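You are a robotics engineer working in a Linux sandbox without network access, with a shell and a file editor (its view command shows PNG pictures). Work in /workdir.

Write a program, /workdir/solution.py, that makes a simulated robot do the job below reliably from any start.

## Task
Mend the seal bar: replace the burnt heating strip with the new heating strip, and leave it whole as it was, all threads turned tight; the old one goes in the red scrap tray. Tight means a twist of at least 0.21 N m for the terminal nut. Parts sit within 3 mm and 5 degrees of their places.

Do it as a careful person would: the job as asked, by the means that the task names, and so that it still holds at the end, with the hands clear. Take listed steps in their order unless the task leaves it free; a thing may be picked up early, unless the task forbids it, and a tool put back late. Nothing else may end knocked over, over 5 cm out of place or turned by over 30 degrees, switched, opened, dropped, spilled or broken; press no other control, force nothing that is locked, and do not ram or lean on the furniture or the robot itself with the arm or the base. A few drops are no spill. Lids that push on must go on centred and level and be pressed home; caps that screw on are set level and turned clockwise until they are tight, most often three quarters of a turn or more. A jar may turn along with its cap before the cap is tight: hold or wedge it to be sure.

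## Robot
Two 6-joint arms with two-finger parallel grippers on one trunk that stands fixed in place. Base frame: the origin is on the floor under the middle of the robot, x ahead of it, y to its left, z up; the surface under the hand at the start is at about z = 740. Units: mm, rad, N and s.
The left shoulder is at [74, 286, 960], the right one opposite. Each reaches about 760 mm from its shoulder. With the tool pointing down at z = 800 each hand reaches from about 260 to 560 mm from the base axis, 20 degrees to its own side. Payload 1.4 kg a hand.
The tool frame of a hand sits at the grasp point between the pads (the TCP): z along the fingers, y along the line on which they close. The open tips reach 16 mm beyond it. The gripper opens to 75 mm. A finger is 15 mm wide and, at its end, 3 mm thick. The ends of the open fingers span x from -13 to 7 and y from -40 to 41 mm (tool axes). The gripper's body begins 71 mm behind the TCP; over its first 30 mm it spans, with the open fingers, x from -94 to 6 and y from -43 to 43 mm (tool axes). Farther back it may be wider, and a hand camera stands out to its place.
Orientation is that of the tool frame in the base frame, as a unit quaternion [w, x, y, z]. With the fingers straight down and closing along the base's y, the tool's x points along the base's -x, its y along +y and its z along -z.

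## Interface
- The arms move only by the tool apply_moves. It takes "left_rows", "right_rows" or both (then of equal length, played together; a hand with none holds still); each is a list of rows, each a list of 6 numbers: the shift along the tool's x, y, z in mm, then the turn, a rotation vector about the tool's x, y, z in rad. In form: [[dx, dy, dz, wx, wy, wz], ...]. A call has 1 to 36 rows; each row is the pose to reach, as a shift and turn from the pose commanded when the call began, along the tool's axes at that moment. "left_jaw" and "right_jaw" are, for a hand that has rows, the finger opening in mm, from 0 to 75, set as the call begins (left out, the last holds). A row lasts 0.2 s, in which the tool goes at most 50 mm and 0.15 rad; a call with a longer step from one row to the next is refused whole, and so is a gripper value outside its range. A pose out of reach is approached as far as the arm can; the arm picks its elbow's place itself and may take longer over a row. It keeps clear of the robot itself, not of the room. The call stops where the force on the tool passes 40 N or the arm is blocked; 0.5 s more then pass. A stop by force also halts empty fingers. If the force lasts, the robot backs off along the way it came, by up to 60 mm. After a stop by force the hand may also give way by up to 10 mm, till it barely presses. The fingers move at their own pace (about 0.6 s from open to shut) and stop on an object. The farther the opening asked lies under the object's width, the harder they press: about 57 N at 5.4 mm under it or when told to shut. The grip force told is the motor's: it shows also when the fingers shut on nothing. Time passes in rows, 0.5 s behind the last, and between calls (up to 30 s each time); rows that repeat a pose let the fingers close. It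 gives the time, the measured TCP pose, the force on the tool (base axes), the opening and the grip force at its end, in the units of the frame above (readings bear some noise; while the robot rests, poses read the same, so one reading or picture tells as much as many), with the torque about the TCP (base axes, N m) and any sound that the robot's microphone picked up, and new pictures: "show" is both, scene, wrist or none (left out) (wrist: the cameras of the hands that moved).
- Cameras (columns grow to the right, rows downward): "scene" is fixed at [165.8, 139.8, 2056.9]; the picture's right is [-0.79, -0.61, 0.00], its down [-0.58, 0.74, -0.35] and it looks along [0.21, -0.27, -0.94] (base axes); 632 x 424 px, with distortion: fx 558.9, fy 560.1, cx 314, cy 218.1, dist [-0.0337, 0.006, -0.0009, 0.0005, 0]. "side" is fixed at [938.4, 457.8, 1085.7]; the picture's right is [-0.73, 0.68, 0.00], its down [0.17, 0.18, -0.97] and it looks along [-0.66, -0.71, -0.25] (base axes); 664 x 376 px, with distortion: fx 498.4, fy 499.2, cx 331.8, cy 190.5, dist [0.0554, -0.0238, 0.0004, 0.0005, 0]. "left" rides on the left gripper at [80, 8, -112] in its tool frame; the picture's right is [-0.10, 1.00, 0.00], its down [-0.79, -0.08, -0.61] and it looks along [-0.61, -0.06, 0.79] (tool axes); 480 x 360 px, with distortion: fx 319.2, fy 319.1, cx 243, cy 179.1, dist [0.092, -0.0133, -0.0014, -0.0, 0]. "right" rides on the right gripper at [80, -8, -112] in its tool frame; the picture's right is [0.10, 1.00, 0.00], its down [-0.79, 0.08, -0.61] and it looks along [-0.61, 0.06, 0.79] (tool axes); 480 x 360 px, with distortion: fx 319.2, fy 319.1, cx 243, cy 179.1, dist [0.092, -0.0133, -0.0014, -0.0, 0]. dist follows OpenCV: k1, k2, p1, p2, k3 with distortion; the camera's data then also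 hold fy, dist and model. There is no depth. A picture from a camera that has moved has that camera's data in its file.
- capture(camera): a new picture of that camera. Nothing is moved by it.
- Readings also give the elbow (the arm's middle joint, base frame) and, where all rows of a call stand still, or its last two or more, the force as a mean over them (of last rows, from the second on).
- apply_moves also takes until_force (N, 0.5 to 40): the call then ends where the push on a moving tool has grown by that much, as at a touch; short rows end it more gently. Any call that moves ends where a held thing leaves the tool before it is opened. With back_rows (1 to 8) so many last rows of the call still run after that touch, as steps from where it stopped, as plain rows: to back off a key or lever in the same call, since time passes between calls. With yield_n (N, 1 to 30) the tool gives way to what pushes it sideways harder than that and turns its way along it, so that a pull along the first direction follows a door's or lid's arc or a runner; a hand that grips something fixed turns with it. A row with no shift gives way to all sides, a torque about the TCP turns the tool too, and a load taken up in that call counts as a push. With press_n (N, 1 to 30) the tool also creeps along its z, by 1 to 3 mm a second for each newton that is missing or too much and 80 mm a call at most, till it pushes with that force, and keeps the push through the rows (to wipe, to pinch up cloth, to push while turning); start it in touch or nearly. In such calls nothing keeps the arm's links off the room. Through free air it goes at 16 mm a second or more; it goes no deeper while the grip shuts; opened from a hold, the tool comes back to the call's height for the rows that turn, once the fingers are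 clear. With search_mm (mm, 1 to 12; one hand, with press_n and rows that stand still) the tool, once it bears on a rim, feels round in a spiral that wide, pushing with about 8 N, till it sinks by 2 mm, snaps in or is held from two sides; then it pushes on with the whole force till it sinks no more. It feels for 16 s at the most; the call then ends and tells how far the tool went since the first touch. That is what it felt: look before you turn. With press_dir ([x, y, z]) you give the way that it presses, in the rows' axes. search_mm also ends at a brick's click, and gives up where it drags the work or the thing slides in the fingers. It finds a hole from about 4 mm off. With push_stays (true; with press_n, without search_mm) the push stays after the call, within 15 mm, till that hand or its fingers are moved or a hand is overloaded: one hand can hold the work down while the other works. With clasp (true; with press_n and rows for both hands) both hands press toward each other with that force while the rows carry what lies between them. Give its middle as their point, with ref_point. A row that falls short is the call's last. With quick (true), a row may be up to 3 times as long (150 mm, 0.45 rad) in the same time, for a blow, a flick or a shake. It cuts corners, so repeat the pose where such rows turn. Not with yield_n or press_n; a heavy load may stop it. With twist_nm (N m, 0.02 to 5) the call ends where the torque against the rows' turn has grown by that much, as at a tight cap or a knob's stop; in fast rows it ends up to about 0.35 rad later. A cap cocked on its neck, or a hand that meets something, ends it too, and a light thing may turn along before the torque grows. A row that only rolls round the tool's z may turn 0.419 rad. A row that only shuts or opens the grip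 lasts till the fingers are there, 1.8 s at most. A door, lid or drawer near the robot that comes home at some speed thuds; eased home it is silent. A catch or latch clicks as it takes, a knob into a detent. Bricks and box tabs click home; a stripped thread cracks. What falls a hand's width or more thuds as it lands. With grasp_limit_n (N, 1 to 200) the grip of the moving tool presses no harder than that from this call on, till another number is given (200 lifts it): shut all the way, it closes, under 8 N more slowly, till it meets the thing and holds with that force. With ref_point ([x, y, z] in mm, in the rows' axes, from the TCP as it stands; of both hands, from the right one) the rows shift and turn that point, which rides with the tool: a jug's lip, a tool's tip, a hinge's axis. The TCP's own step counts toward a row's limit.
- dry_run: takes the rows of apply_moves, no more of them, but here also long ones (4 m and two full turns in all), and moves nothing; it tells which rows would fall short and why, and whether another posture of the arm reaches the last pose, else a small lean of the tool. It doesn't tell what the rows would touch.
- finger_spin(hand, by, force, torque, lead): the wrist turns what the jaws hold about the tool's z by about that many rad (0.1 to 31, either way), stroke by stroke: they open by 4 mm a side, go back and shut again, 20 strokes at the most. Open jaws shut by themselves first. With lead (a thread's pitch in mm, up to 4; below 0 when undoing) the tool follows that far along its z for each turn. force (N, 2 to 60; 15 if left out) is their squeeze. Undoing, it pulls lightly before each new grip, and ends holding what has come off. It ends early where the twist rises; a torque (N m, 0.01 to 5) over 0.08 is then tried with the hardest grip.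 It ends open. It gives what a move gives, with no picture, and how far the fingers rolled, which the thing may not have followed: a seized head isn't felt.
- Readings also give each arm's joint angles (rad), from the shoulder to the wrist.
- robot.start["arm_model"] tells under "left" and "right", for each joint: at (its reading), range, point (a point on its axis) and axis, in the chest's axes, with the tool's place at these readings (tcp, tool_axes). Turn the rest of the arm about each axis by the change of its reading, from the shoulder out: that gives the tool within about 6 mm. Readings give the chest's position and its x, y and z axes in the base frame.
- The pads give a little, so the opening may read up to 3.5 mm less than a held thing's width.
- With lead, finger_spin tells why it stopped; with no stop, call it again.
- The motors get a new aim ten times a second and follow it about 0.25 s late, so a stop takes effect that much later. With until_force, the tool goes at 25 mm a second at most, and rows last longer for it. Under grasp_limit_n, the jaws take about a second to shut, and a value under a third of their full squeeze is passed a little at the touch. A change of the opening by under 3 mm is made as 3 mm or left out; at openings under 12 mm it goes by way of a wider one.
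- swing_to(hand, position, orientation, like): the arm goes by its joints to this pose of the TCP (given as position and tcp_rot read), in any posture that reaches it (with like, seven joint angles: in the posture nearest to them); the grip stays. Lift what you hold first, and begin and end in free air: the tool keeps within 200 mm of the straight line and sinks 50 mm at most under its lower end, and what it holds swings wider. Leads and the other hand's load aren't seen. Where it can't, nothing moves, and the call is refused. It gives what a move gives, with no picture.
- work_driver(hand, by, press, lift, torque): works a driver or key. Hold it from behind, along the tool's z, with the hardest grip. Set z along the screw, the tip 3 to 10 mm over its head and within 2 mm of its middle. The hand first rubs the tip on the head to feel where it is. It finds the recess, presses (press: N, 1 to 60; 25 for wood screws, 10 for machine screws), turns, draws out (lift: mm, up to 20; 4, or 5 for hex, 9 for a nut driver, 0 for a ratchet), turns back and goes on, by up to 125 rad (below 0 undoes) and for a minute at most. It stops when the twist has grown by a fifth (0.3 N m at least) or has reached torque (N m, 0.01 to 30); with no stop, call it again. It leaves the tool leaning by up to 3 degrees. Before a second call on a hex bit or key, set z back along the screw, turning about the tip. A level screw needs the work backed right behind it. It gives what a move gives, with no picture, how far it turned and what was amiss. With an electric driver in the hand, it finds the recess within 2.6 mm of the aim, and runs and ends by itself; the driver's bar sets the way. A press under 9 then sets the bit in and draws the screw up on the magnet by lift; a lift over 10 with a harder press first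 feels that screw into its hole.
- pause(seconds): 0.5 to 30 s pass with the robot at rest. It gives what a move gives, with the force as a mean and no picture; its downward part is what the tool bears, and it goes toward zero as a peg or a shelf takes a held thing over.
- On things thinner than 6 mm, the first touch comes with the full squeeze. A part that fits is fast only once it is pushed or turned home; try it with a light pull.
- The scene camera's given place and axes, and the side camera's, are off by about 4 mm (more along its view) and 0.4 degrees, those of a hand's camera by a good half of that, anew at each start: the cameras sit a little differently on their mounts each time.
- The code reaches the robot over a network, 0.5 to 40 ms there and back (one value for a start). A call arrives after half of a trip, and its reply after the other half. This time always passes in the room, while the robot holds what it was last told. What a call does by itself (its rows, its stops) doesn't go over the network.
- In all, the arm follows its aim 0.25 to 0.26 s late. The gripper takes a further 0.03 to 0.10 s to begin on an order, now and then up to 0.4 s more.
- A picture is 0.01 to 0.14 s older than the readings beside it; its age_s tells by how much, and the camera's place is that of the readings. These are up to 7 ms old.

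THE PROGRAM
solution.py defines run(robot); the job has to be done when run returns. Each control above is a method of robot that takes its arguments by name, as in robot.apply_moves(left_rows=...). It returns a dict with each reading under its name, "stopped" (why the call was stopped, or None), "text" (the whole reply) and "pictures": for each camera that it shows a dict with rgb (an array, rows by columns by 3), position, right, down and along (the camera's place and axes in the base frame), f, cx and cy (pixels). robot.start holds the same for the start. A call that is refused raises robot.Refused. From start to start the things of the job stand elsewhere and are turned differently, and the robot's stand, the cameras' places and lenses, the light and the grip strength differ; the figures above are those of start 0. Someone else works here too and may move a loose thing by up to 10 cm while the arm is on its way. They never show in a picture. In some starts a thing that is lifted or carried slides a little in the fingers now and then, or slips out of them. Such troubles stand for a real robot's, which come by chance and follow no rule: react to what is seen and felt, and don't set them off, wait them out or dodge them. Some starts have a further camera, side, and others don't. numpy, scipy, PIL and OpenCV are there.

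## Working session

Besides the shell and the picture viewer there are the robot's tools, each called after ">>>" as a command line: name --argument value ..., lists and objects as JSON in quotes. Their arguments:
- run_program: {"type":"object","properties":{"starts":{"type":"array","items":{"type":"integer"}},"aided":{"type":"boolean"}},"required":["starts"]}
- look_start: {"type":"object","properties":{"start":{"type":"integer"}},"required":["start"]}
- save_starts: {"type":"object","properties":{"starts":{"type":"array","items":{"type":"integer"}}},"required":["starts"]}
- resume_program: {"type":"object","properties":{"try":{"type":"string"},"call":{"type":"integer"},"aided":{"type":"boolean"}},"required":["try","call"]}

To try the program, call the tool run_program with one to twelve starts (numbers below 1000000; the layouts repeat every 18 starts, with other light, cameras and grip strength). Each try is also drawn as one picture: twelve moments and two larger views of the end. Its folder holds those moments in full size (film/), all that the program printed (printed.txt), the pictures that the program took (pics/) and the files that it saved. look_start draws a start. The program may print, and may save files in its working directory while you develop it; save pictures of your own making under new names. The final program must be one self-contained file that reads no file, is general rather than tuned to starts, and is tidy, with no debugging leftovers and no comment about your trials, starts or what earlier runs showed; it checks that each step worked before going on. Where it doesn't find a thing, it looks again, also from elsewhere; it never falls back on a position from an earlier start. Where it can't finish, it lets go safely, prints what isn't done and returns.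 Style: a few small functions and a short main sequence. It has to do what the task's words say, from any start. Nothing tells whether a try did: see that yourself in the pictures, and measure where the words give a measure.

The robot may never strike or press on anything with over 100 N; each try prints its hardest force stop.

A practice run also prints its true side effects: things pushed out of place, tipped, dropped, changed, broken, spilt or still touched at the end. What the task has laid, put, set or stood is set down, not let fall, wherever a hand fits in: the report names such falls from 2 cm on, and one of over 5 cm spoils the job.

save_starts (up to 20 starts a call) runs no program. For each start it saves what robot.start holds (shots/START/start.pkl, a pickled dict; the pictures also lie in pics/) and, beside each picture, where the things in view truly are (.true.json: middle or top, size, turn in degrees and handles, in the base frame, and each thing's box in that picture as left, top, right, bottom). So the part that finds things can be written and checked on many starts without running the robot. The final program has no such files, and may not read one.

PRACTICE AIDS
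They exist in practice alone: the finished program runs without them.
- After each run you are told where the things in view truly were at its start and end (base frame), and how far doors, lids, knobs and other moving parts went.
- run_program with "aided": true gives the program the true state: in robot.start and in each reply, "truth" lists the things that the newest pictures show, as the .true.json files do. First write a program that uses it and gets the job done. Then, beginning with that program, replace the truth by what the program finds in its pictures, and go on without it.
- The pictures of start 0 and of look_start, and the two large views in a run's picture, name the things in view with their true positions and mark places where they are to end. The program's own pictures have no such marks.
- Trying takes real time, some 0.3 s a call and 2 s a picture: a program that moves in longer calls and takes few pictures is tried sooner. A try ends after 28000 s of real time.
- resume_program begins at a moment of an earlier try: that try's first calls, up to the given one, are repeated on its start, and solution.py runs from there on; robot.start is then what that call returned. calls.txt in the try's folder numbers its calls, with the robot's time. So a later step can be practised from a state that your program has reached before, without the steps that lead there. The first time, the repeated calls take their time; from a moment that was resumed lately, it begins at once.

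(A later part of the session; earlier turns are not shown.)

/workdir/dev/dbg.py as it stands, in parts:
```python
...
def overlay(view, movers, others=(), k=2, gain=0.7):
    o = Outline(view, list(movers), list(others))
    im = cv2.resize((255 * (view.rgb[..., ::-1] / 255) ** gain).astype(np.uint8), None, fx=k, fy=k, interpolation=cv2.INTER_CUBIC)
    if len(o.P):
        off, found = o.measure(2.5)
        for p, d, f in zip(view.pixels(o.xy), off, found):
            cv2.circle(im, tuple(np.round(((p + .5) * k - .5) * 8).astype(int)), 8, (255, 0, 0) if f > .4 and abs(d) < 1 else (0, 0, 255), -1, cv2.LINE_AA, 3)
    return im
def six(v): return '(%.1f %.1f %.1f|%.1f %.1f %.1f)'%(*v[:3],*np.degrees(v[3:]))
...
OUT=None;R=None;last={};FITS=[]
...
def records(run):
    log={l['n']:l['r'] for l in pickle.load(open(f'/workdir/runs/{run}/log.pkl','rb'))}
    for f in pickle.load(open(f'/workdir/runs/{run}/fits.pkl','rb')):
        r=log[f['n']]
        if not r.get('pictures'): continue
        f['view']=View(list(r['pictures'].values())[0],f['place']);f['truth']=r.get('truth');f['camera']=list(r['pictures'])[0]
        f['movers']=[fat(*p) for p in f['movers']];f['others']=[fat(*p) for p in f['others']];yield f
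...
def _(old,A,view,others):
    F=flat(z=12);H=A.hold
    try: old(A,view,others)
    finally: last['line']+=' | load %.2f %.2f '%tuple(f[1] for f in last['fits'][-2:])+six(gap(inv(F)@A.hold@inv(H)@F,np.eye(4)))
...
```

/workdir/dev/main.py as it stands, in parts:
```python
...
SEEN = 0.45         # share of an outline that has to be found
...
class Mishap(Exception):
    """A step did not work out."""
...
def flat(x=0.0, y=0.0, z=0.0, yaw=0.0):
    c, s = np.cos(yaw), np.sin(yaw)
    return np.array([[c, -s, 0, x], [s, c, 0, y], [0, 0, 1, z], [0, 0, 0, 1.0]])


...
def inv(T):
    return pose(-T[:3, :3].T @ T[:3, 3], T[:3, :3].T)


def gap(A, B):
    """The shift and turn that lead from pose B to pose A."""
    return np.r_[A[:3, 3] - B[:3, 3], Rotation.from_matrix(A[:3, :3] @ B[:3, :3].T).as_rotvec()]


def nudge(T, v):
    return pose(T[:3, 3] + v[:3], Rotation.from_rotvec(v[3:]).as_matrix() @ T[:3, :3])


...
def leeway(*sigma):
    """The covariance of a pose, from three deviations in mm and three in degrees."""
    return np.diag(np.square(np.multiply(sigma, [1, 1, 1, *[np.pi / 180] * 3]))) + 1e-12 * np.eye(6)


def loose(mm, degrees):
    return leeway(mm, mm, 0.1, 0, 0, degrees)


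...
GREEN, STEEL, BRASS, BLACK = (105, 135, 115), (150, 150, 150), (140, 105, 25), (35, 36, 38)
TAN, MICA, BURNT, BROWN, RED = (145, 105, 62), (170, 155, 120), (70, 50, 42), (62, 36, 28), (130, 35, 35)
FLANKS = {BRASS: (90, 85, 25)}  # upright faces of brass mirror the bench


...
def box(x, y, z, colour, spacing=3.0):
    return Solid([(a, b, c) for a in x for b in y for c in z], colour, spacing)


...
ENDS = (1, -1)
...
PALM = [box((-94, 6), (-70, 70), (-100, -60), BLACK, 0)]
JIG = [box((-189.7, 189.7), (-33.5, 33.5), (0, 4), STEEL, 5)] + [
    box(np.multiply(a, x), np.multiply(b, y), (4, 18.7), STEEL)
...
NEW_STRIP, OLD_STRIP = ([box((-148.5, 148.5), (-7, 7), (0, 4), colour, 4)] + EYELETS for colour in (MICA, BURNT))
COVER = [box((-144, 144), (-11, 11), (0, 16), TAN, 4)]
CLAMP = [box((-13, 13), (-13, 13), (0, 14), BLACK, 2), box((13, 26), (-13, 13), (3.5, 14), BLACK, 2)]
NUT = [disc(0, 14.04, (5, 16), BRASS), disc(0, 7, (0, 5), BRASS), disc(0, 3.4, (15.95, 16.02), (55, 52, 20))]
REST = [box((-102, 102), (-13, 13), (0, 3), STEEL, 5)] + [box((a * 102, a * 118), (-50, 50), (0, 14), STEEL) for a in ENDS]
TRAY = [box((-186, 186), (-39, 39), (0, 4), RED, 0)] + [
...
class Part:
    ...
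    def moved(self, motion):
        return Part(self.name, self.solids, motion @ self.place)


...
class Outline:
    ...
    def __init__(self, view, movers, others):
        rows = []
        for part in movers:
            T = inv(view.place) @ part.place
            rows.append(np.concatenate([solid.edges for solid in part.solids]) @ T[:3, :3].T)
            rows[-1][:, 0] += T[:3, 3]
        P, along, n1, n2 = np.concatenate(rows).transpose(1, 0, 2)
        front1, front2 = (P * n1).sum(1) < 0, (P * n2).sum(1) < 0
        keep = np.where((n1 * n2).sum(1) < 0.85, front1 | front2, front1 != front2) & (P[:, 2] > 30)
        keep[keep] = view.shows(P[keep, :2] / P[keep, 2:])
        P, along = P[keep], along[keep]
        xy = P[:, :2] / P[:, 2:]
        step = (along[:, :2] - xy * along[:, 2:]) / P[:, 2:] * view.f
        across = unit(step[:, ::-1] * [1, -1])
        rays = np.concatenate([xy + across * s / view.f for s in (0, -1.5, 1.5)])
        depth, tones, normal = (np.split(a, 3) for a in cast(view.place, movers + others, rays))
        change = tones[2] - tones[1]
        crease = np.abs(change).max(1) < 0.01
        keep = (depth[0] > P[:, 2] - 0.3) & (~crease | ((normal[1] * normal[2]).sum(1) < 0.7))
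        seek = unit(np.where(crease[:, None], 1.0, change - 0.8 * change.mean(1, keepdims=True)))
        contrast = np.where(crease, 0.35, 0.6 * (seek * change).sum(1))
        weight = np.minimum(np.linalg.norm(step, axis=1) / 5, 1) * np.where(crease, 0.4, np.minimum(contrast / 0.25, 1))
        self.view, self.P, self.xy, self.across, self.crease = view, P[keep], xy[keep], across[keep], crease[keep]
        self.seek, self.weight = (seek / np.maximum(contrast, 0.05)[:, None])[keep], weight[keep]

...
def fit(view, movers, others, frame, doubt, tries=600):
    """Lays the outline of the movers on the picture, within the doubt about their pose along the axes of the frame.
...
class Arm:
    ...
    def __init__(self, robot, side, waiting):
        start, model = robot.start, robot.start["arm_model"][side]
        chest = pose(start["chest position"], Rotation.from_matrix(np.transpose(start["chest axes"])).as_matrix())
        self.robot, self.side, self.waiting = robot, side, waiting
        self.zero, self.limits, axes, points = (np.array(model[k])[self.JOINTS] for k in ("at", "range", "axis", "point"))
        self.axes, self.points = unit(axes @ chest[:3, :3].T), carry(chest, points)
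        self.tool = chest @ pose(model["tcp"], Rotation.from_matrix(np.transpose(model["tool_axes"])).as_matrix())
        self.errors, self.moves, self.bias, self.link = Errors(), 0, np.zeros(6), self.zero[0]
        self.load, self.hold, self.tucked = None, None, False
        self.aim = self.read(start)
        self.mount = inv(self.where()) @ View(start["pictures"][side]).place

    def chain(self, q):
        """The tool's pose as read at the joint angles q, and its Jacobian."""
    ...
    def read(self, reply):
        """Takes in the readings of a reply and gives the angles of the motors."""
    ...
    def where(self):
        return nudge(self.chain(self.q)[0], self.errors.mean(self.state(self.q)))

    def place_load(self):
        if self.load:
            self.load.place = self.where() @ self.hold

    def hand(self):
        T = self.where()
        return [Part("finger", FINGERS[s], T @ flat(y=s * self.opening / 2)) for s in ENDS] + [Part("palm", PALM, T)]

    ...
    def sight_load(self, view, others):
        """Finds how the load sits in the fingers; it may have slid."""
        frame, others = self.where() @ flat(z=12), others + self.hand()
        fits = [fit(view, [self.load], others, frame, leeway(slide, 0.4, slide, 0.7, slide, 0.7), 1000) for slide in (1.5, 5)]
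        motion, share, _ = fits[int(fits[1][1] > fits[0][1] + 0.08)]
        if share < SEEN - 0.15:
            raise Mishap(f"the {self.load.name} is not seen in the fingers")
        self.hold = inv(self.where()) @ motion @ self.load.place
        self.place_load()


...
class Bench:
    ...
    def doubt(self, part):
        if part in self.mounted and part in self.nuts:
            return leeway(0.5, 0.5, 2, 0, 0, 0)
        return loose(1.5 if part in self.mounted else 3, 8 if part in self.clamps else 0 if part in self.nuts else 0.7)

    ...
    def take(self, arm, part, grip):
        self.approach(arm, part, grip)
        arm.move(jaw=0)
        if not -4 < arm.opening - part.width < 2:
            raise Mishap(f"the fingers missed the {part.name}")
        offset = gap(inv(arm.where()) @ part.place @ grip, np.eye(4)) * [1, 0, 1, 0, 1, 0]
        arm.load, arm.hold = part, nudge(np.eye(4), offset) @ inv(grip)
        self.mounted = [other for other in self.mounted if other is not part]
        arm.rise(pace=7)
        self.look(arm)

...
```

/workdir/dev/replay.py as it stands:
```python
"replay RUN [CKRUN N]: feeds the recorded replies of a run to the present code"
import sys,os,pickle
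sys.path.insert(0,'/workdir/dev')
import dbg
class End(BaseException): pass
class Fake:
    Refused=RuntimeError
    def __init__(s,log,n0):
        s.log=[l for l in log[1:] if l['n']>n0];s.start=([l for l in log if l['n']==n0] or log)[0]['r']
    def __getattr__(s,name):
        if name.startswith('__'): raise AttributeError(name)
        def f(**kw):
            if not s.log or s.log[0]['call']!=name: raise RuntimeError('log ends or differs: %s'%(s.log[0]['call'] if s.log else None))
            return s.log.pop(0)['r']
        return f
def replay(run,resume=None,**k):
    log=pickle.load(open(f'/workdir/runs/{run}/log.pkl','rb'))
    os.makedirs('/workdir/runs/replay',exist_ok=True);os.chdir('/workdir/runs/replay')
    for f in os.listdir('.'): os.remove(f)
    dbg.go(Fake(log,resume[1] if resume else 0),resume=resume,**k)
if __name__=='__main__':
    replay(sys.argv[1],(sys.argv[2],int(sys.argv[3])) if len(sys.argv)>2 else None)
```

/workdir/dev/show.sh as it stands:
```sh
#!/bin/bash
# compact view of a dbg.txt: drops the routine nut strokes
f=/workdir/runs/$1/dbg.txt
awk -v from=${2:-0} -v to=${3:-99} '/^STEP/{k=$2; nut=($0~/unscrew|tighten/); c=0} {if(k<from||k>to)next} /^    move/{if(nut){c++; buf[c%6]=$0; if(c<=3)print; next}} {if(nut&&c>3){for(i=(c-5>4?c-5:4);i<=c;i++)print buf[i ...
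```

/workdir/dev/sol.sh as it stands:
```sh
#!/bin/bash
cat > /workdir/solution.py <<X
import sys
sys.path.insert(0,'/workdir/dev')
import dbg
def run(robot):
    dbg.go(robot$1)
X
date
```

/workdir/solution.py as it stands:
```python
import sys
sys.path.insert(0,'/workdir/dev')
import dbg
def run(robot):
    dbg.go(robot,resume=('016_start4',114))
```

View /workdir/view/a.png

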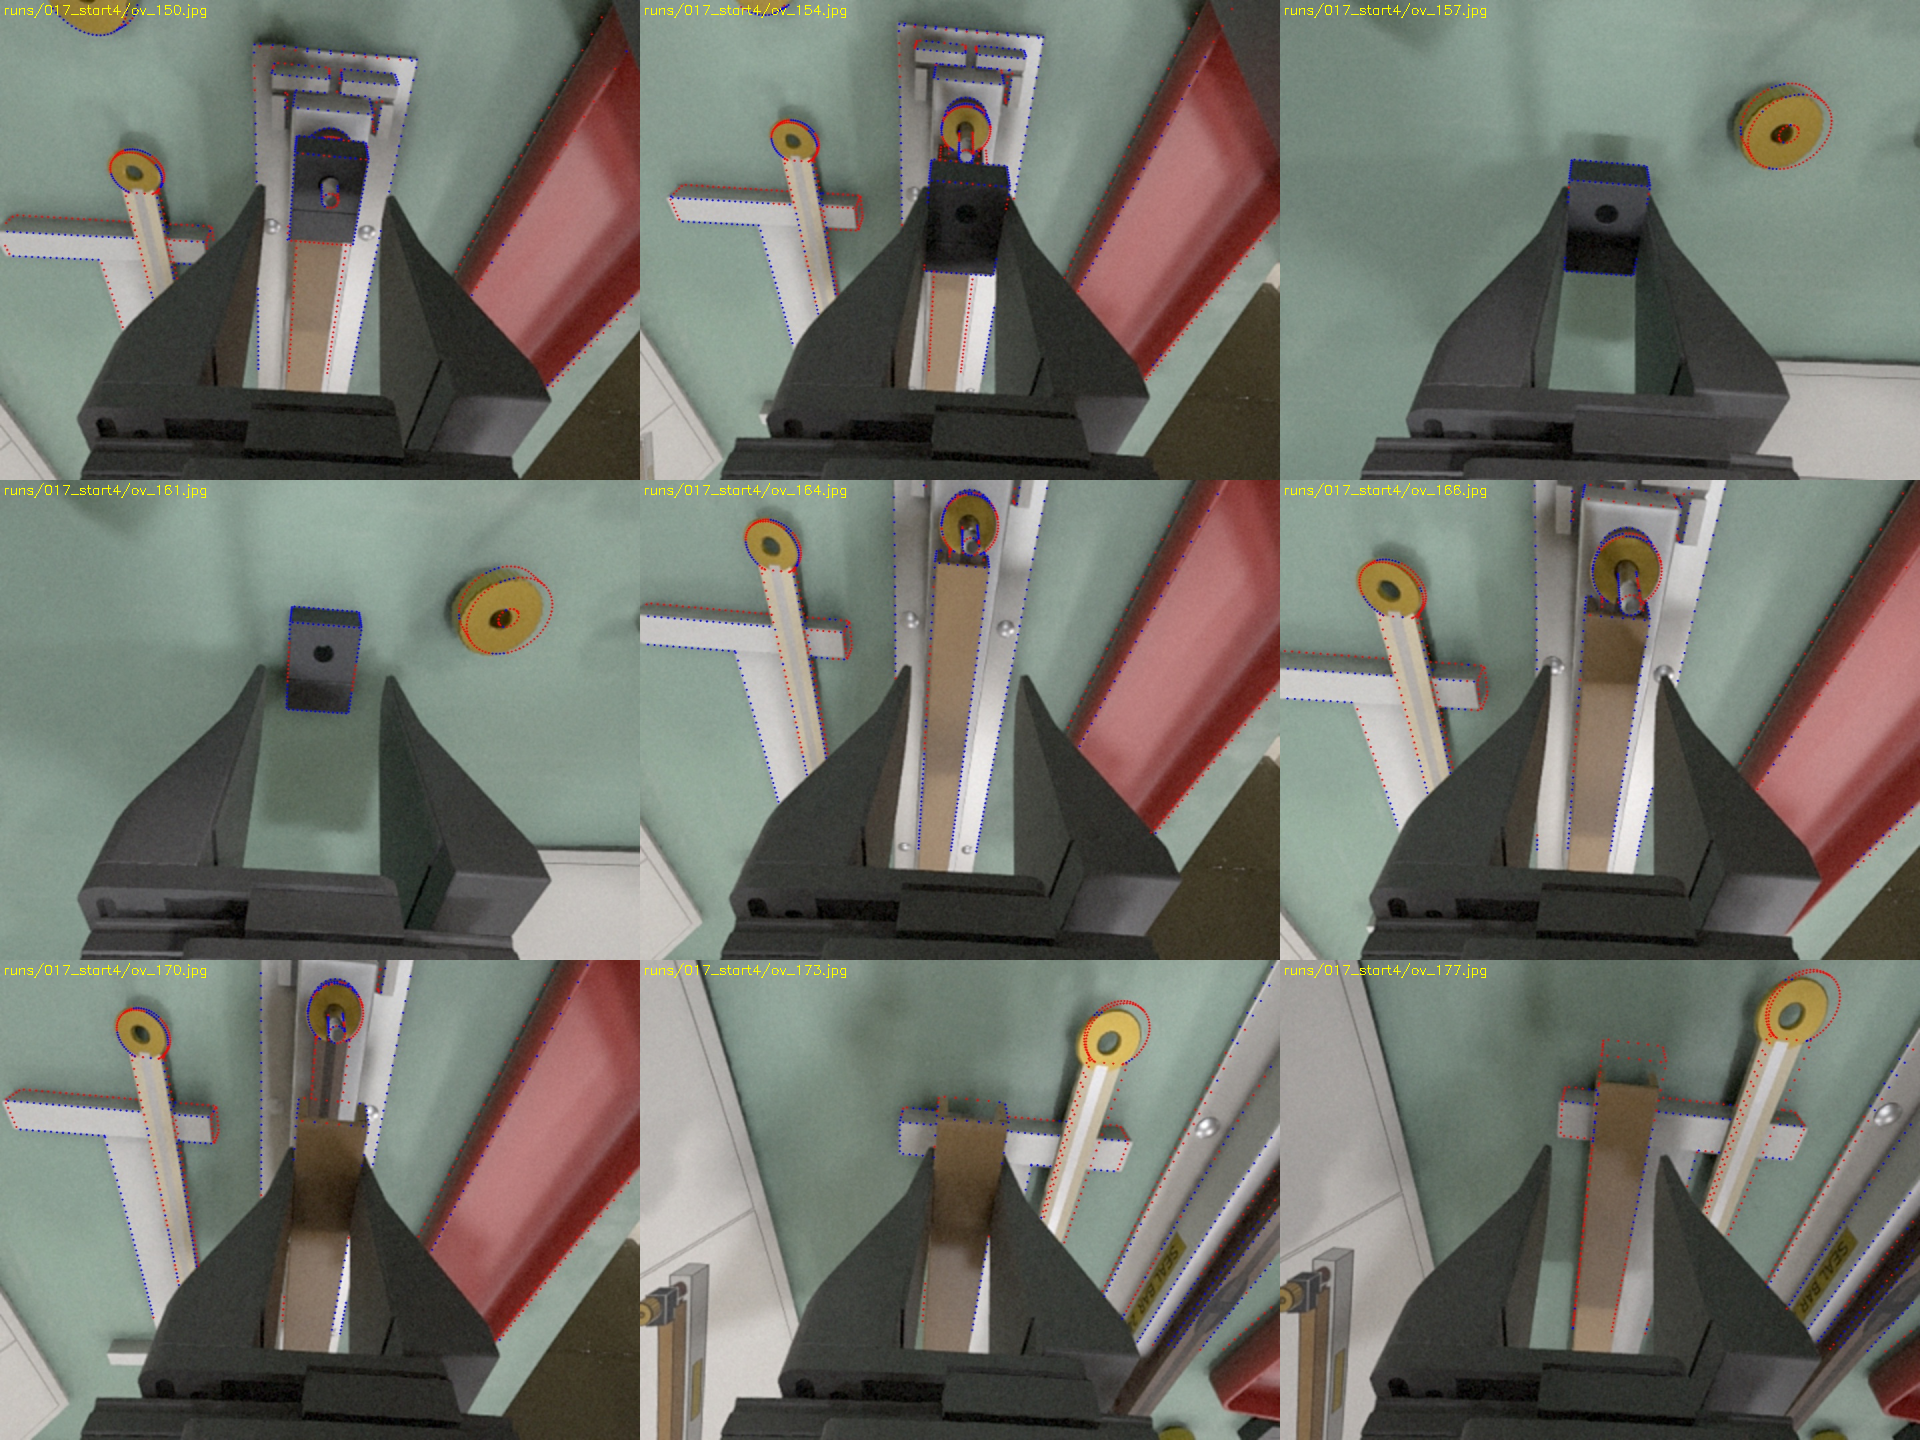

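```bash
cd /workdir; cat > dev/ov.py <<'E'
"ov.py RUN N NAME [k x0 y0 x1 y1]: before/after overlays of the recorded fits"
from dbg import *
run,n,name=sys.argv[1],int(sys.argv[2]),sys.argv[3]
k,x0,y0,x1,y1=map(int,sys.argv[4:9]) if len(sys.argv)>4 else (2,0,0,480,360)
f=[f for f in records(run) if f['n']==n and f['movers'][0].name.startswith(name)][0]
m=f['result'][0];v=f['view'];s=np.s_[y0*k:y1*k,x0*k:x1*k]
print(f['result'][1],six(gap(m@f['args'][0],f['args'][0])),'prior',six(np.sqrt(np.diag(f['args'][1]))))
cv2.imwrite('/workdir/view/a.png',np.hstack([overlay(v,[p.moved(M) for p in f['movers']],f['others'],k=k)[s] for M in (np.eye(4),m)]))
E
cd dev && python ov.py 017_start4 173 jig 5 300 40 480 360
```

```text
0.6269499480156715 (-6.8 0.2 -8.3|-0.2 1.5 0.3) prior (2.9 2.1 2.1|0.6 0.6 0.6)
```

View /workdir/view/a.png

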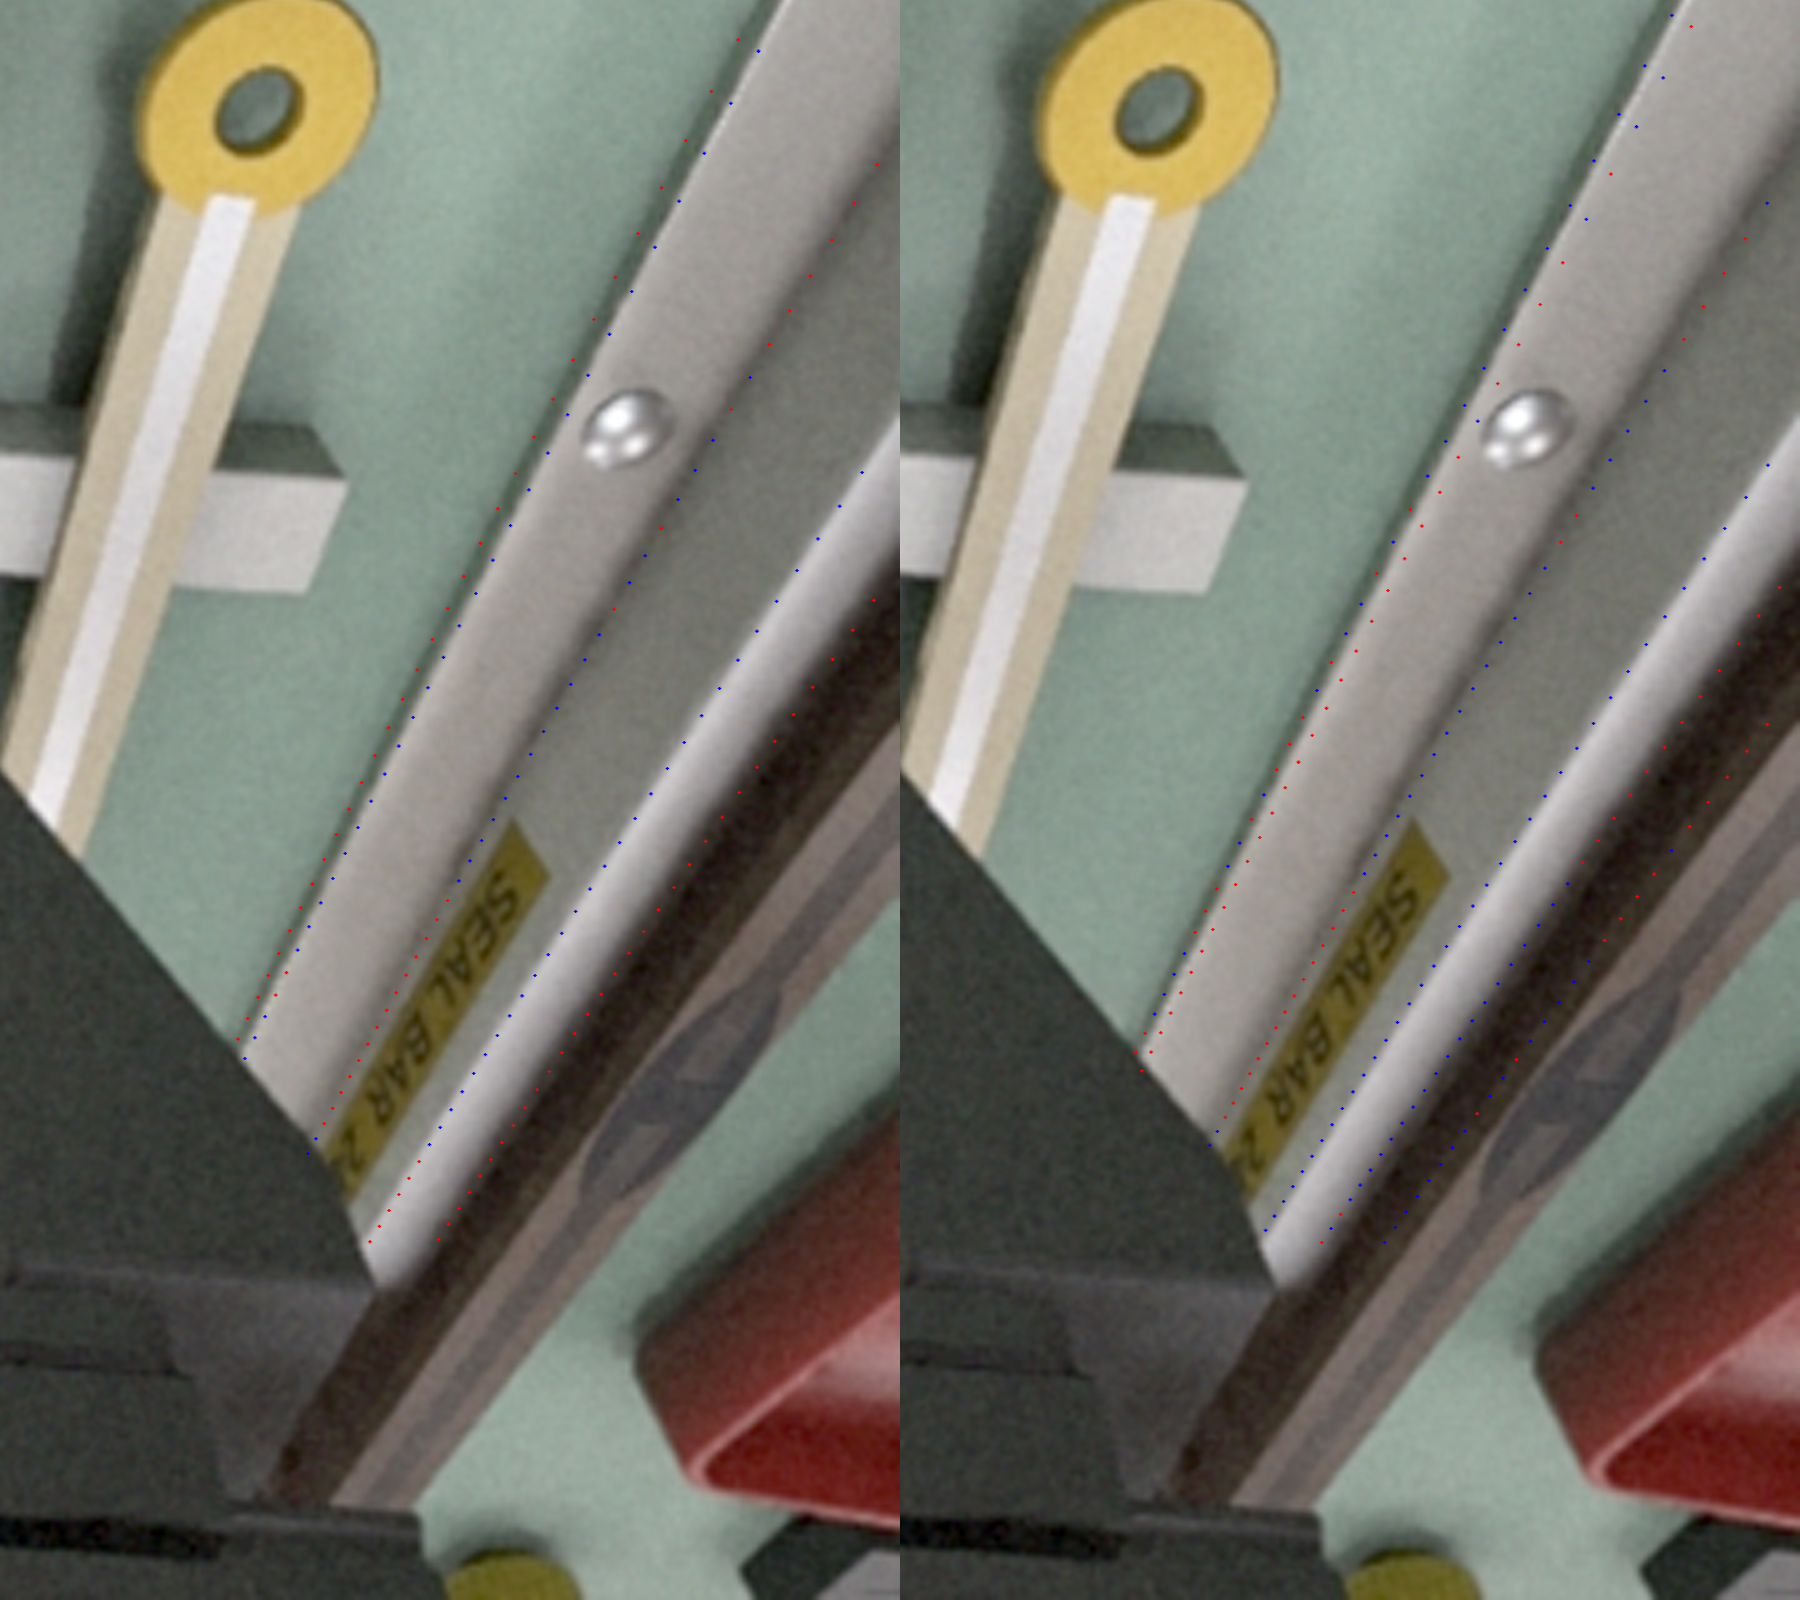

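```bash
cd /workdir && python - <<'E'
s=open('dev/main.py').read()
s=s.replace('''FLANKS = {BRASS: (90, 85, 25)}  # upright faces of brass mirror the bench
''','''PLATE = (151, 151, 151)
FLANKS = {BRASS: (90, 85, 25), PLATE: GREEN}    # upright faces of metal mirror the bench
''')
s=s.replace("JIG = [box((-189.7, 189.7), (-33.5, 33.5), (0, 4), STEEL, 5)]","JIG = [box((-189.7, 189.7), (-33.5, 33.5), (0, 4), PLATE, 5)]")
s=s.replace("REST = [box((-102, 102), (-13, 13), (0, 3), STEEL, 5)] + [box((a * 102, a * 118), (-50, 50), (0, 14), STEEL) for a in ENDS]",
"REST = [box((-102, 102), (-13, 13), (0, 3), PLATE, 5)] + [box((a * 102, a * 118), (-50, 50), (0, 14), PLATE) for a in ENDS]")
s=s.replace("(~crease | ((normal[1] * normal[2]).sum(1) < 0.7))","(~crease | (np.linalg.norm(np.cross(normal[1], normal[2]), axis=1) > 0.7))")
open('dev/main.py','w').write(s)
E
cat > dev/chain.py <<'E'
"joins the logs of a chain of resumed runs: chain.py OUT run1 run2 ..."
import sys,pickle,os
log=[]
for run in sys.argv[2:]:
    l=pickle.load(open(f'/workdir/runs/{run}/log.pkl','rb'))
    log=[e for e in log if e['n']<l[1]['n']]+l[1:] if log else l
os.makedirs('/workdir/runs/'+sys.argv[1],exist_ok=True);pickle.dump(log,open(f'/workdir/runs/{sys.argv[1]}/log.pkl','wb'))
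E
python dev/chain.py c1 015_start4 016_start4 017_start4; time python dev/replay.py c1; dev/show.sh replay | grep -E "look|search"
```

```text
FAILED Mishap('the cover is not seen at its place')
  search jig 0.82 [ 379. -132.  740.] 45.4
  search scrap tray 0.63 [ 225.9 -105.3  740. ] 38.1
  search new strip 0.77 [ 454.2 -172.1  754. ] 46.6
  search strip rest 0.88 [ 471.9 -188.9  740. ] 46.6
  look 6  | jig 0.85 arm(6.9 2.7 -0.3|1.8 0.9 -3.9) | seal bar 0.81 0.3 0.2 0.0 -0.0°
  look 8  | jig 0.80 arm(0.9 -1.5 -1.1|-0.3 -0.1 -0.0) | seal bar 0.70 -0.5 0.3 0.0 -0.2° | terminal  0.80 0.1 0.3 -1.0 -0.0°
  look 10  | jig 0.79 arm(-1.1 0.0 -0.9|-0.0 0.2 0.0) | terminal  0.79 0.3 0.2 0.2 -0.0°
  look 12  | jig 0.78 arm(-0.1 2.8 -0.9|0.8 -0.2 -0.4) | seal bar 0.74 -0.2 0.2 0.0 0.1° | terminal  0.72 0.7 -0.9 -0.9 -0.0°
  look 14  | jig 0.79 arm(-0.1 0.7 -0.4|0.1 -0.2 -0.1) | seal bar 0.74 0.4 -0.4 0.0 0.1° | terminal  0.80 0.4 -0.4 -0.6 -0.0°
  look 52  | jig 0.71 arm(0.5 -0.5 0.1|-0.1 -0.1 -0.1) | seal bar 0.44 | terminal  0.72 -0.5 0.2 -0.2 -0.0°
  look 54  | jig 0.83 arm(-0.6 0.2 -0.2|-0.0 0.1 0.1) | seal bar 0.54 0.1 -0.1 0.0 -0.1° | terminal  0.78 0.0 0.6 -0.6 0.0°
  look 56  | jig 0.79 arm(0.0 0.4 0.3|0.0 -0.1 0.1) | seal bar 0.67 0.1 -0.1 0.0 -0.0° | terminal  0.78 0.3 0.5 -0.4 -0.0°
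  look 60  | jig 0.75 arm(-0.0 -0.6 -0.4|-0.1 0.0 0.0) | seal bar 0.67 -0.3 0.3 0.0 -0.1° | load 0.74 0.73 (-1.3 0.2 1.1|-0.0 1.4 0.0) at [159.6  -1.3  87.8]
  look 63  | jig 0.63 arm(0.4 -1.6 -0.0|-0.2 -0.0 -0.0) | seal bar 0.64 -0.1 0.1 0.0 -0.0° | load 0.77 0.78 (-0.1 0.0 0.0|-0.0 0.3 0.0)
  look 67  | jig 0.61 arm(0.1 -1.3 -0.8|-0.2 0.1 -0.1) | seal bar 0.66 -0.2 0.2 0.0 -0.1° | terminal  0.66 -2.9 -2.9 0.0 0.0°
  look 70  | jig 0.80 arm(1.6 0.3 1.1|0.1 -0.3 0.3) | seal bar 0.50 0.3 0.4 0.0 -0.2° | terminal  0.76 1.3 -1.2 -1.9 0.0°
  look 72  | jig 0.75 arm(1.5 1.0 0.2|0.2 -0.3 0.1) | seal bar 0.50 0.2 -0.6 0.0 0.0° | terminal  0.77 0.3 0.1 0.1 -0.0°
  look 74  | jig 0.64 arm(1.5 2.3 2.6|0.6 -0.6 0.3) | seal bar 0.84 0.8 -0.4 0.0 0.3° | terminal  0.75 -0.8 0.1 -1.1 -0.0°
  look 76  | jig 0.77 arm(0.7 0.2 -1.7|-0.0 0.1 -0.2) | seal bar 0.66 -0.0 -0.0 0.0 0.1° | terminal  0.71 -0.2 -0.2 -0.6 0.0°
  look 114  | jig 0.87 arm(1.2 -1.2 0.3|-0.3 -0.3 -0.1) | seal bar 0.74 -0.1 0.3 0.0 0.1° | terminal  0.79 -0.8 0.5 0.7 -0.0°
  look 116  | jig 0.90 arm(0.1 0.1 0.2|0.1 -0.1 0.1) | seal bar 0.73 -0.1 -0.3 0.0 0.0° | terminal  0.76 0.1 0.5 -1.4 -0.0°
  look 118  | jig 0.88 arm(0.3 -0.6 0.1|-0.2 -0.1 -0.3) | seal bar 0.75 -0.3 -0.0 0.0 0.1° | terminal  0.82 0.4 0.4 -1.1 0.0°
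  look 122  | jig 0.87 arm(0.5 -0.8 0.1|-0.2 -0.1 -0.2) | seal bar 0.71 0.1 0.2 0.0 -0.0° | load 0.51 0.51 (-0.5 0.2 1.2|0.1 -0.6 -0.0) at [-155.6   -0.9   88.4]
  look 125  | jig 0.76 arm(2.1 1.4 1.5|0.3 -0.3 0.0) | seal bar 0.45 | load 0.56 0.59 (-0.8 0.1 0.9|0.1 -0.6 -0.0)
  look 129  | jig 0.78 arm(0.5 0.9 0.1|0.2 -0.1 0.3) | seal bar 0.45 | terminal  0.76 -0.8 0.1 0.0 0.0°
  look 132  | jig 0.72 arm(0.4 0.2 0.4|0.0 -0.1 0.1) | seal bar 0.42 | end clamp 0.60 0.4 -0.9 0.0 2.4°
  look 134  | jig 0.68 arm(-0.1 -0.2 -0.1|-0.0 0.0 0.1) | seal bar 0.32 | end clamp 0.66 0.0 -0.1 0.0 0.1°
  look 138  | jig 0.66 arm(-0.0 -0.6 -0.4|-0.1 0.0 -0.0) | seal bar 0.35 | load 0.90 0.91 (-0.7 0.2 1.3|0.1 0.5 0.0) at [157.7  -0.3  87.9]
  look 141  | jig 0.46 arm(0.8 -1.9 -0.4|-0.3 -0.1 -0.2) | load 0.91 0.92 (-0.4 0.1 0.5|0.1 -0.1 -0.1)
  look 145  | jig 0.43 | end clamp 0.67 0.0 -1.3 0.0 -0.4°
  look 148  | jig 0.91 arm(-0.5 0.5 -0.2|0.1 0.1 0.1) | seal bar 0.78 -0.1 -0.0 0.0 -0.0° | end clamp 0.77 1.0 0.4 0.0 -0.6°
  look 150  | jig 0.74 arm(0.4 -1.1 -0.1|-0.2 -0.1 -0.0) | seal bar 0.61 -0.1 0.2 0.0 0.0° | end clamp 0.82 0.3 0.1 0.0 -0.3°
  look 154  | jig 0.84 arm(0.3 -0.3 -0.0|-0.1 -0.1 -0.2) | seal bar 0.72 -0.1 0.0 -0.0 -0.0° | load 0.78 0.78 (-1.0 0.0 1.2|0.1 0.7 0.2) at [-154.9    0.1   88.7]
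  look 157  | load 0.90 0.90 (-0.3 0.1 0.5|0.1 -0.6 -0.1)
  look 161  | end clamp 0.70 -0.0 0.4 0.0 0.2°
  look 164  | jig 0.88 arm(0.3 0.3 -0.0|0.1 -0.1 -0.1) | seal bar 0.65 0.0 -0.0 0.0 0.0° | cover 0.70 1.1 -1.7 0.0 -0.1°
  look 166  | jig 0.76 arm(0.2 -1.3 0.1|-0.3 -0.0 -0.1) | seal bar 0.62 -0.0 0.1 0.0 0.0° | cover 0.74 -0.1 0.1 0.0 0.0°
  look 170  | jig 0.85 arm(0.0 0.2 -0.1|0.0 0.0 0.0) | seal bar 0.68 -0.0 0.0 0.0 -0.0° | load 0.62 0.70 (-0.8 0.0 2.5|0.1 -1.9 0.3) at [-144.    -0.6   86.8] far [143.8  -2.6  95. ]
  look 173  | jig 0.74 arm(1.5 -0.6 1.3|-0.1 -0.3 -0.2) | seal bar 0.52 0.5 -0.1 0.0 0.1° | strip res 0.87 0.4 0.5 0.0 0.4° | load 0.62 0.60 (-0.3 0.0 -0.5|-0.0 -0.7 0.2)
  look 177  | jig 0.62 arm(0.1 0.2 0.1|0.1 -0.0 0.0) | seal bar 0.50 0.5 -0.1 0.0 0.0° | cover 0.37
    self.look(arm, part)
  File "/workdir/dev/main.py", line 686, in look
real	0m24.755s
user	0m36.587s
sys	0m0.707s
```

```bash
cd /workdir/dev && python ov.py replay 170 cover 2>&1 | tail -1; cp ../runs/c1/log.pkl /tmp/l.pkl; python - <<'E'
from dbg import *
fs=[f for f in records('replay') if f['n'] in(166,170,173) and f['movers'][0].name=='cover']
out=[]
for f in fs[0],fs[1],fs[3]:
    m=f['result'][0];v=f['view'];k=6;s=np.s_[60*k:300*k,195*k:295*k]
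    out.append(overlay(v,[p.moved(m) for p in f['movers']],f['others'],k=k)[s])
cv2.imwrite('/workdir/view/a.png',np.hstack(out))
E
```

```text
0.6212856909864909 (0.3 0.3 -0.5|0.2 -0.2 -0.3) prior (1.5 0.4 1.5|0.7 1.5 0.7)
```

View /workdir/view/a.png

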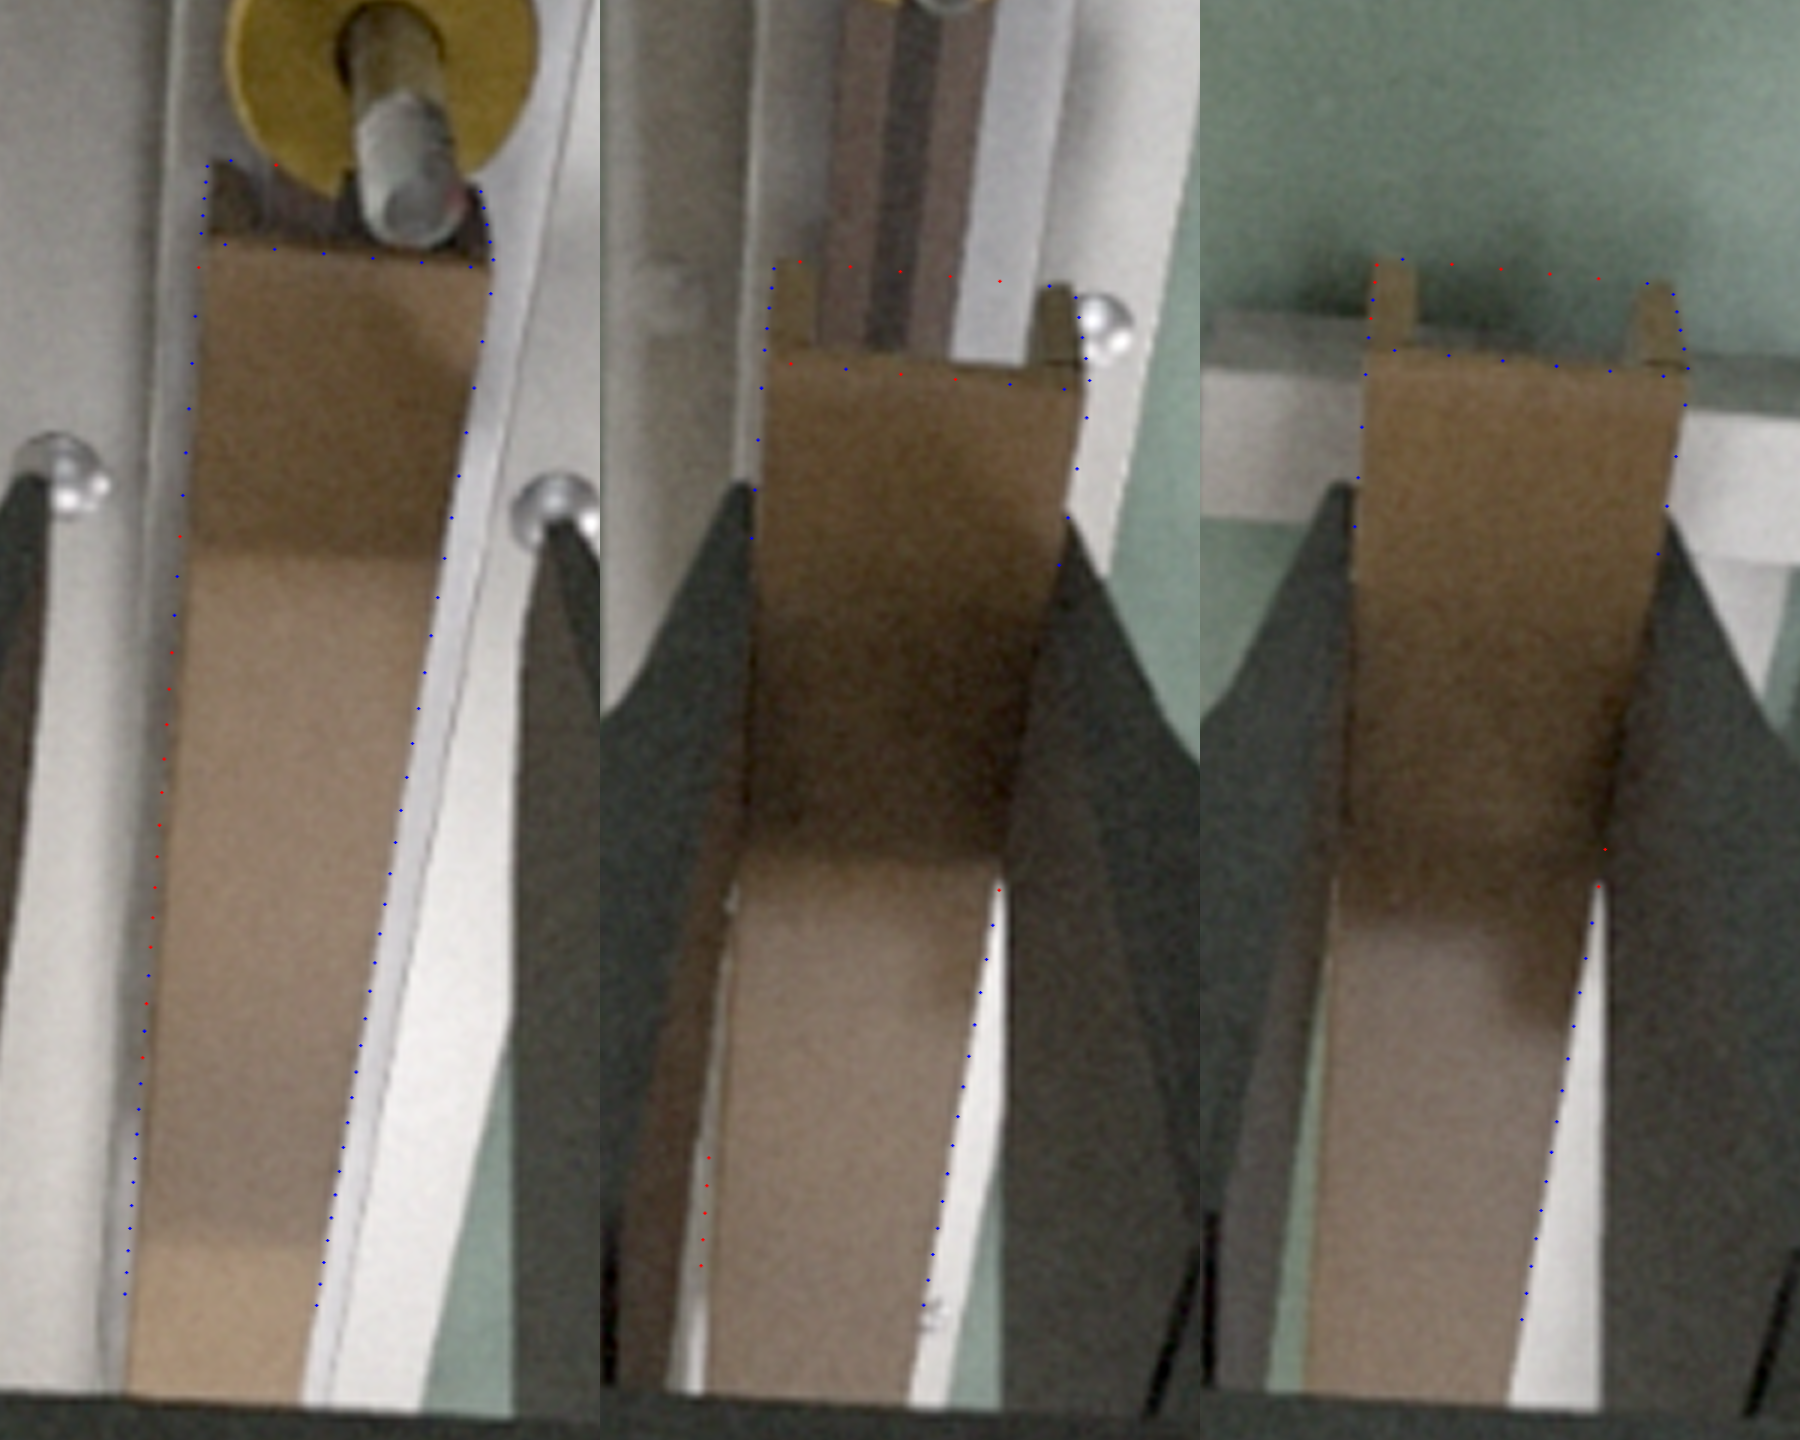

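```bash
cd /workdir && python - <<'E'
s=open('dev/main.py').read()
s=s.replace("COVER = [box((-144, 144), (-11, 11), (0, 16), TAN, 4)]","COVER = [box((-144, 144), (-10.9, 10.9), (13, 16), TAN)] + [box((-144, 144), (a * 8, a * 10.9), (0, 13), TAN) for a in ENDS]")
s=s.replace('''        frame, others = self.where() @ flat(z=12), others + self.hand()
        fits = [fit(view, [self.load], others, frame, leeway(slide, 0.4, slide, 0.7, slide, 0.7), 1000) for slide in (1.5, 5)]
        motion, share, _ = fits[int(fits[1][1] > fits[0][1] + 0.08)]
        if share < SEEN - 0.15:
            raise Mishap(f"the {self.load.name} is not seen in the fingers")
        self.hold = inv(self.where()) @ motion @ self.load.place
        self.place_load()
''','''        T, others = self.where(), others + self.hand()
        self.load.place = T @ self.gripped
        firm, slid = (fit(view, [self.load], others, T @ flat(z=12), doubt, 1000)
                      for doubt in (leeway(1, 0.4, 0.5, 0.4, 0.4, 0.6), leeway(5, 0.4, 5, 0.7, 5, 0.7)))
        motion, share, _ = slid if slid[1] > firm[1] + 0.1 else firm
        if share < SEEN - 0.15:
            raise Mishap(f"the {self.load.name} is not seen in the fingers")
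        self.hold = inv(T) @ motion @ self.load.place
        if motion is slid[0]:
            self.gripped = self.hold
        self.place_load()
''')
s=s.replace('''        arm.load, arm.hold = part, nudge(np.eye(4), offset) @ inv(grip)
''','''        arm.load, arm.hold = part, nudge(np.eye(4), offset) @ inv(grip)
        arm.gripped = arm.hold
''')
s=s.replace("self.load, self.hold, self.tucked = None, None, False","self.load, self.hold, self.gripped, self.tucked = None, None, None, False")
s=s.replace("loose(1.5 if part in self.mounted else 3, 8","loose(1.5 if part in self.mounted else 4, 8")
open('dev/main.py','w').write(s)
s=open('dev/dbg.py').read()
s=s.replace("F=flat(z=12);H=A.hold","F=flat(z=12);H=A.gripped")
open('dev/dbg.py','w').write(s)
E
python dev/replay.py c1; dev/show.sh replay | grep -E "load|cover" | sed 's/jig.*seal bar//'; dev/sol.sh ",resume=('017_start4',161)"
```

```text
FAILED Mishap('the cover is not seen at its place')
  look 60  |  0.64 -0.3 0.3 0.0 -0.1° | load 0.75 0.73 (-0.9 0.1 0.3|0.0 0.2 -0.0) at [158.9  -1.2  88.4]
  look 63  |  0.66 -0.1 0.0 0.0 -0.0° | load 0.70 0.78 (-0.9 0.1 0.2|0.0 0.1 0.0)
  look 122  |  0.71 0.1 0.1 0.0 -0.0° | load 0.47 0.51 (0.2 0.2 0.2|0.0 -0.0 -0.0) at [-156.2   -0.5   89.3]
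  look 125  |  0.45 | load 0.49 0.57 (0.1 0.2 0.3|0.1 -0.0 -0.0)
  look 138  |  0.34 | load 0.90 0.91 (0.1 0.2 0.5|0.0 0.2 0.1) at [157.1  -0.6  88.4]
  look 141  | jig 0.46 arm(0.0 -0.9 -0.4|-0.2 0.0 -0.1) | load 0.92 0.92 (-0.0 0.2 0.5|0.1 0.3 0.0)
  look 154  |  0.71 -0.1 0.0 0.0 -0.0° | load 0.80 0.74 (-0.4 -0.0 0.5|0.0 0.2 0.2) at [-155.4    0.1   89.5]
  look 157  | load 0.90 0.90 (-0.5 0.0 0.5|0.0 0.1 0.0)
STEP 7 take off the cover n=161 t=0
  look 164  |  0.65 0.0 -0.0 0.0 0.0° | cover 0.67 1.5 -1.2 0.0 -0.1°
  look 166  |  0.62 -0.0 0.1 0.0 0.0° | cover 0.74 -0.6 -0.4 -0.0 0.1°
  look 170  |  0.68 -0.0 0.0 0.0 -0.0° | load 0.63 0.60 (-0.3 -0.0 0.1|-0.1 -0.0 0.2) at [-144.7   -0.6   90. ] far [143.3  -2.3  88.8]
  look 173  |  0.54 -0.1 -0.0 0.0 0.2° | strip res 0.93 1.5 -0.1 0.0 0.3° | load 0.55 0.56 (-0.2 -0.0 0.0|-0.0 -0.0 0.2)
  look 177  |  0.53 -0.1 -0.1 -0.0 0.1° | cover 0.40
  File "/workdir/dev/main.py", line 836, in park_cover
    self.transfer(self.cover, self.rest, [flat(0, 25 * side, 14) @ turn for turn in self.cover.turns])
main.Mishap: the cover is not seen at its place
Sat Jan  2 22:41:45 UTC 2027
```

>>> resume_program --try "017_start4" --call 161 --aided true

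```text
start 4: the program ran to its end; ended at 489 s after 30 calls; force stops 0; side effects: sb burnt is still touched; picture: runs/018_start4/film.png
truly, at the start (base frame, mm): new heating strip middle [443.0, -176.0, 756.0], turned -134.0 degrees; non-stick cover middle [368.0, -135.0, 775.0], turned -135.0 degrees; end clamp middle [475.0, -29.0, 787.0], turned -135.0 degrees; end clamp middle [262.0, -242.0, 787.0], turned 45.0 degrees; terminal nut middle [480.0, -23.0, 802.0], turned -135.0 degrees; terminal nut middle [257.0, -247.0, 802.0], turned -135.0 degrees; scrap top [215.0, -108.0, 744.0], turned -142.0 degrees; seal bar middle [368.0, -135.0, 775.0], turned -135.0 degrees; red scrap tray middle [215.0, -108.0, 752.0], turned -142.0 degrees; strip rest middle [461.0, -194.0, 747.0], turned -134.0 degrees; leaflet middle [606.0, -345.0, 873.0], turned -132.0 degrees; figure seven type block middle [104.0, -525.0, 761.0], turned -135.0 degrees; type tray middle [16.0, -473.0, 746.0], turned -135.0 degrees; figure two type block middle [22.0, -514.0, 761.0], turned -135.0 degrees; figure four type block middle [68.0, -561.0, 761.0], turned -135.0 degrees
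truly, at the end (base frame, mm): new heating strip middle [443.0, -176.0, 756.0], turned -134.0 degrees; non-stick cover middle [480.0, -209.0, 762.0], turned -133.0 degrees; end clamp middle [375.0, 70.0, 747.0], turned -135.0 degrees; end clamp middle [263.0, -403.0, 747.0], turned -45.0 degrees; terminal nut middle [438.0, 43.0, 748.0], turned -165.0 degrees; terminal nut middle [287.0, -342.0, 748.0], turned 179.0 degrees; burnt heating strip middle [272.0, -94.0, 839.0], turned -130.0 degrees; scrap top [215.0, -108.0, 744.0], turned -142.0 degrees; seal bar middle [369.0, -135.0, 775.0], turned -135.0 degrees; red scrap tray middle [215.0, -108.0, 752.0], turned -142.0 degrees; strip rest middle [461.0, -194.0, 747.0], turned -134.0 degrees; leaflet middle [606.0, -345.0, 873.0], turned -132.0 degrees
FAILED Mishap('the scrap tray is not to be seen')
```

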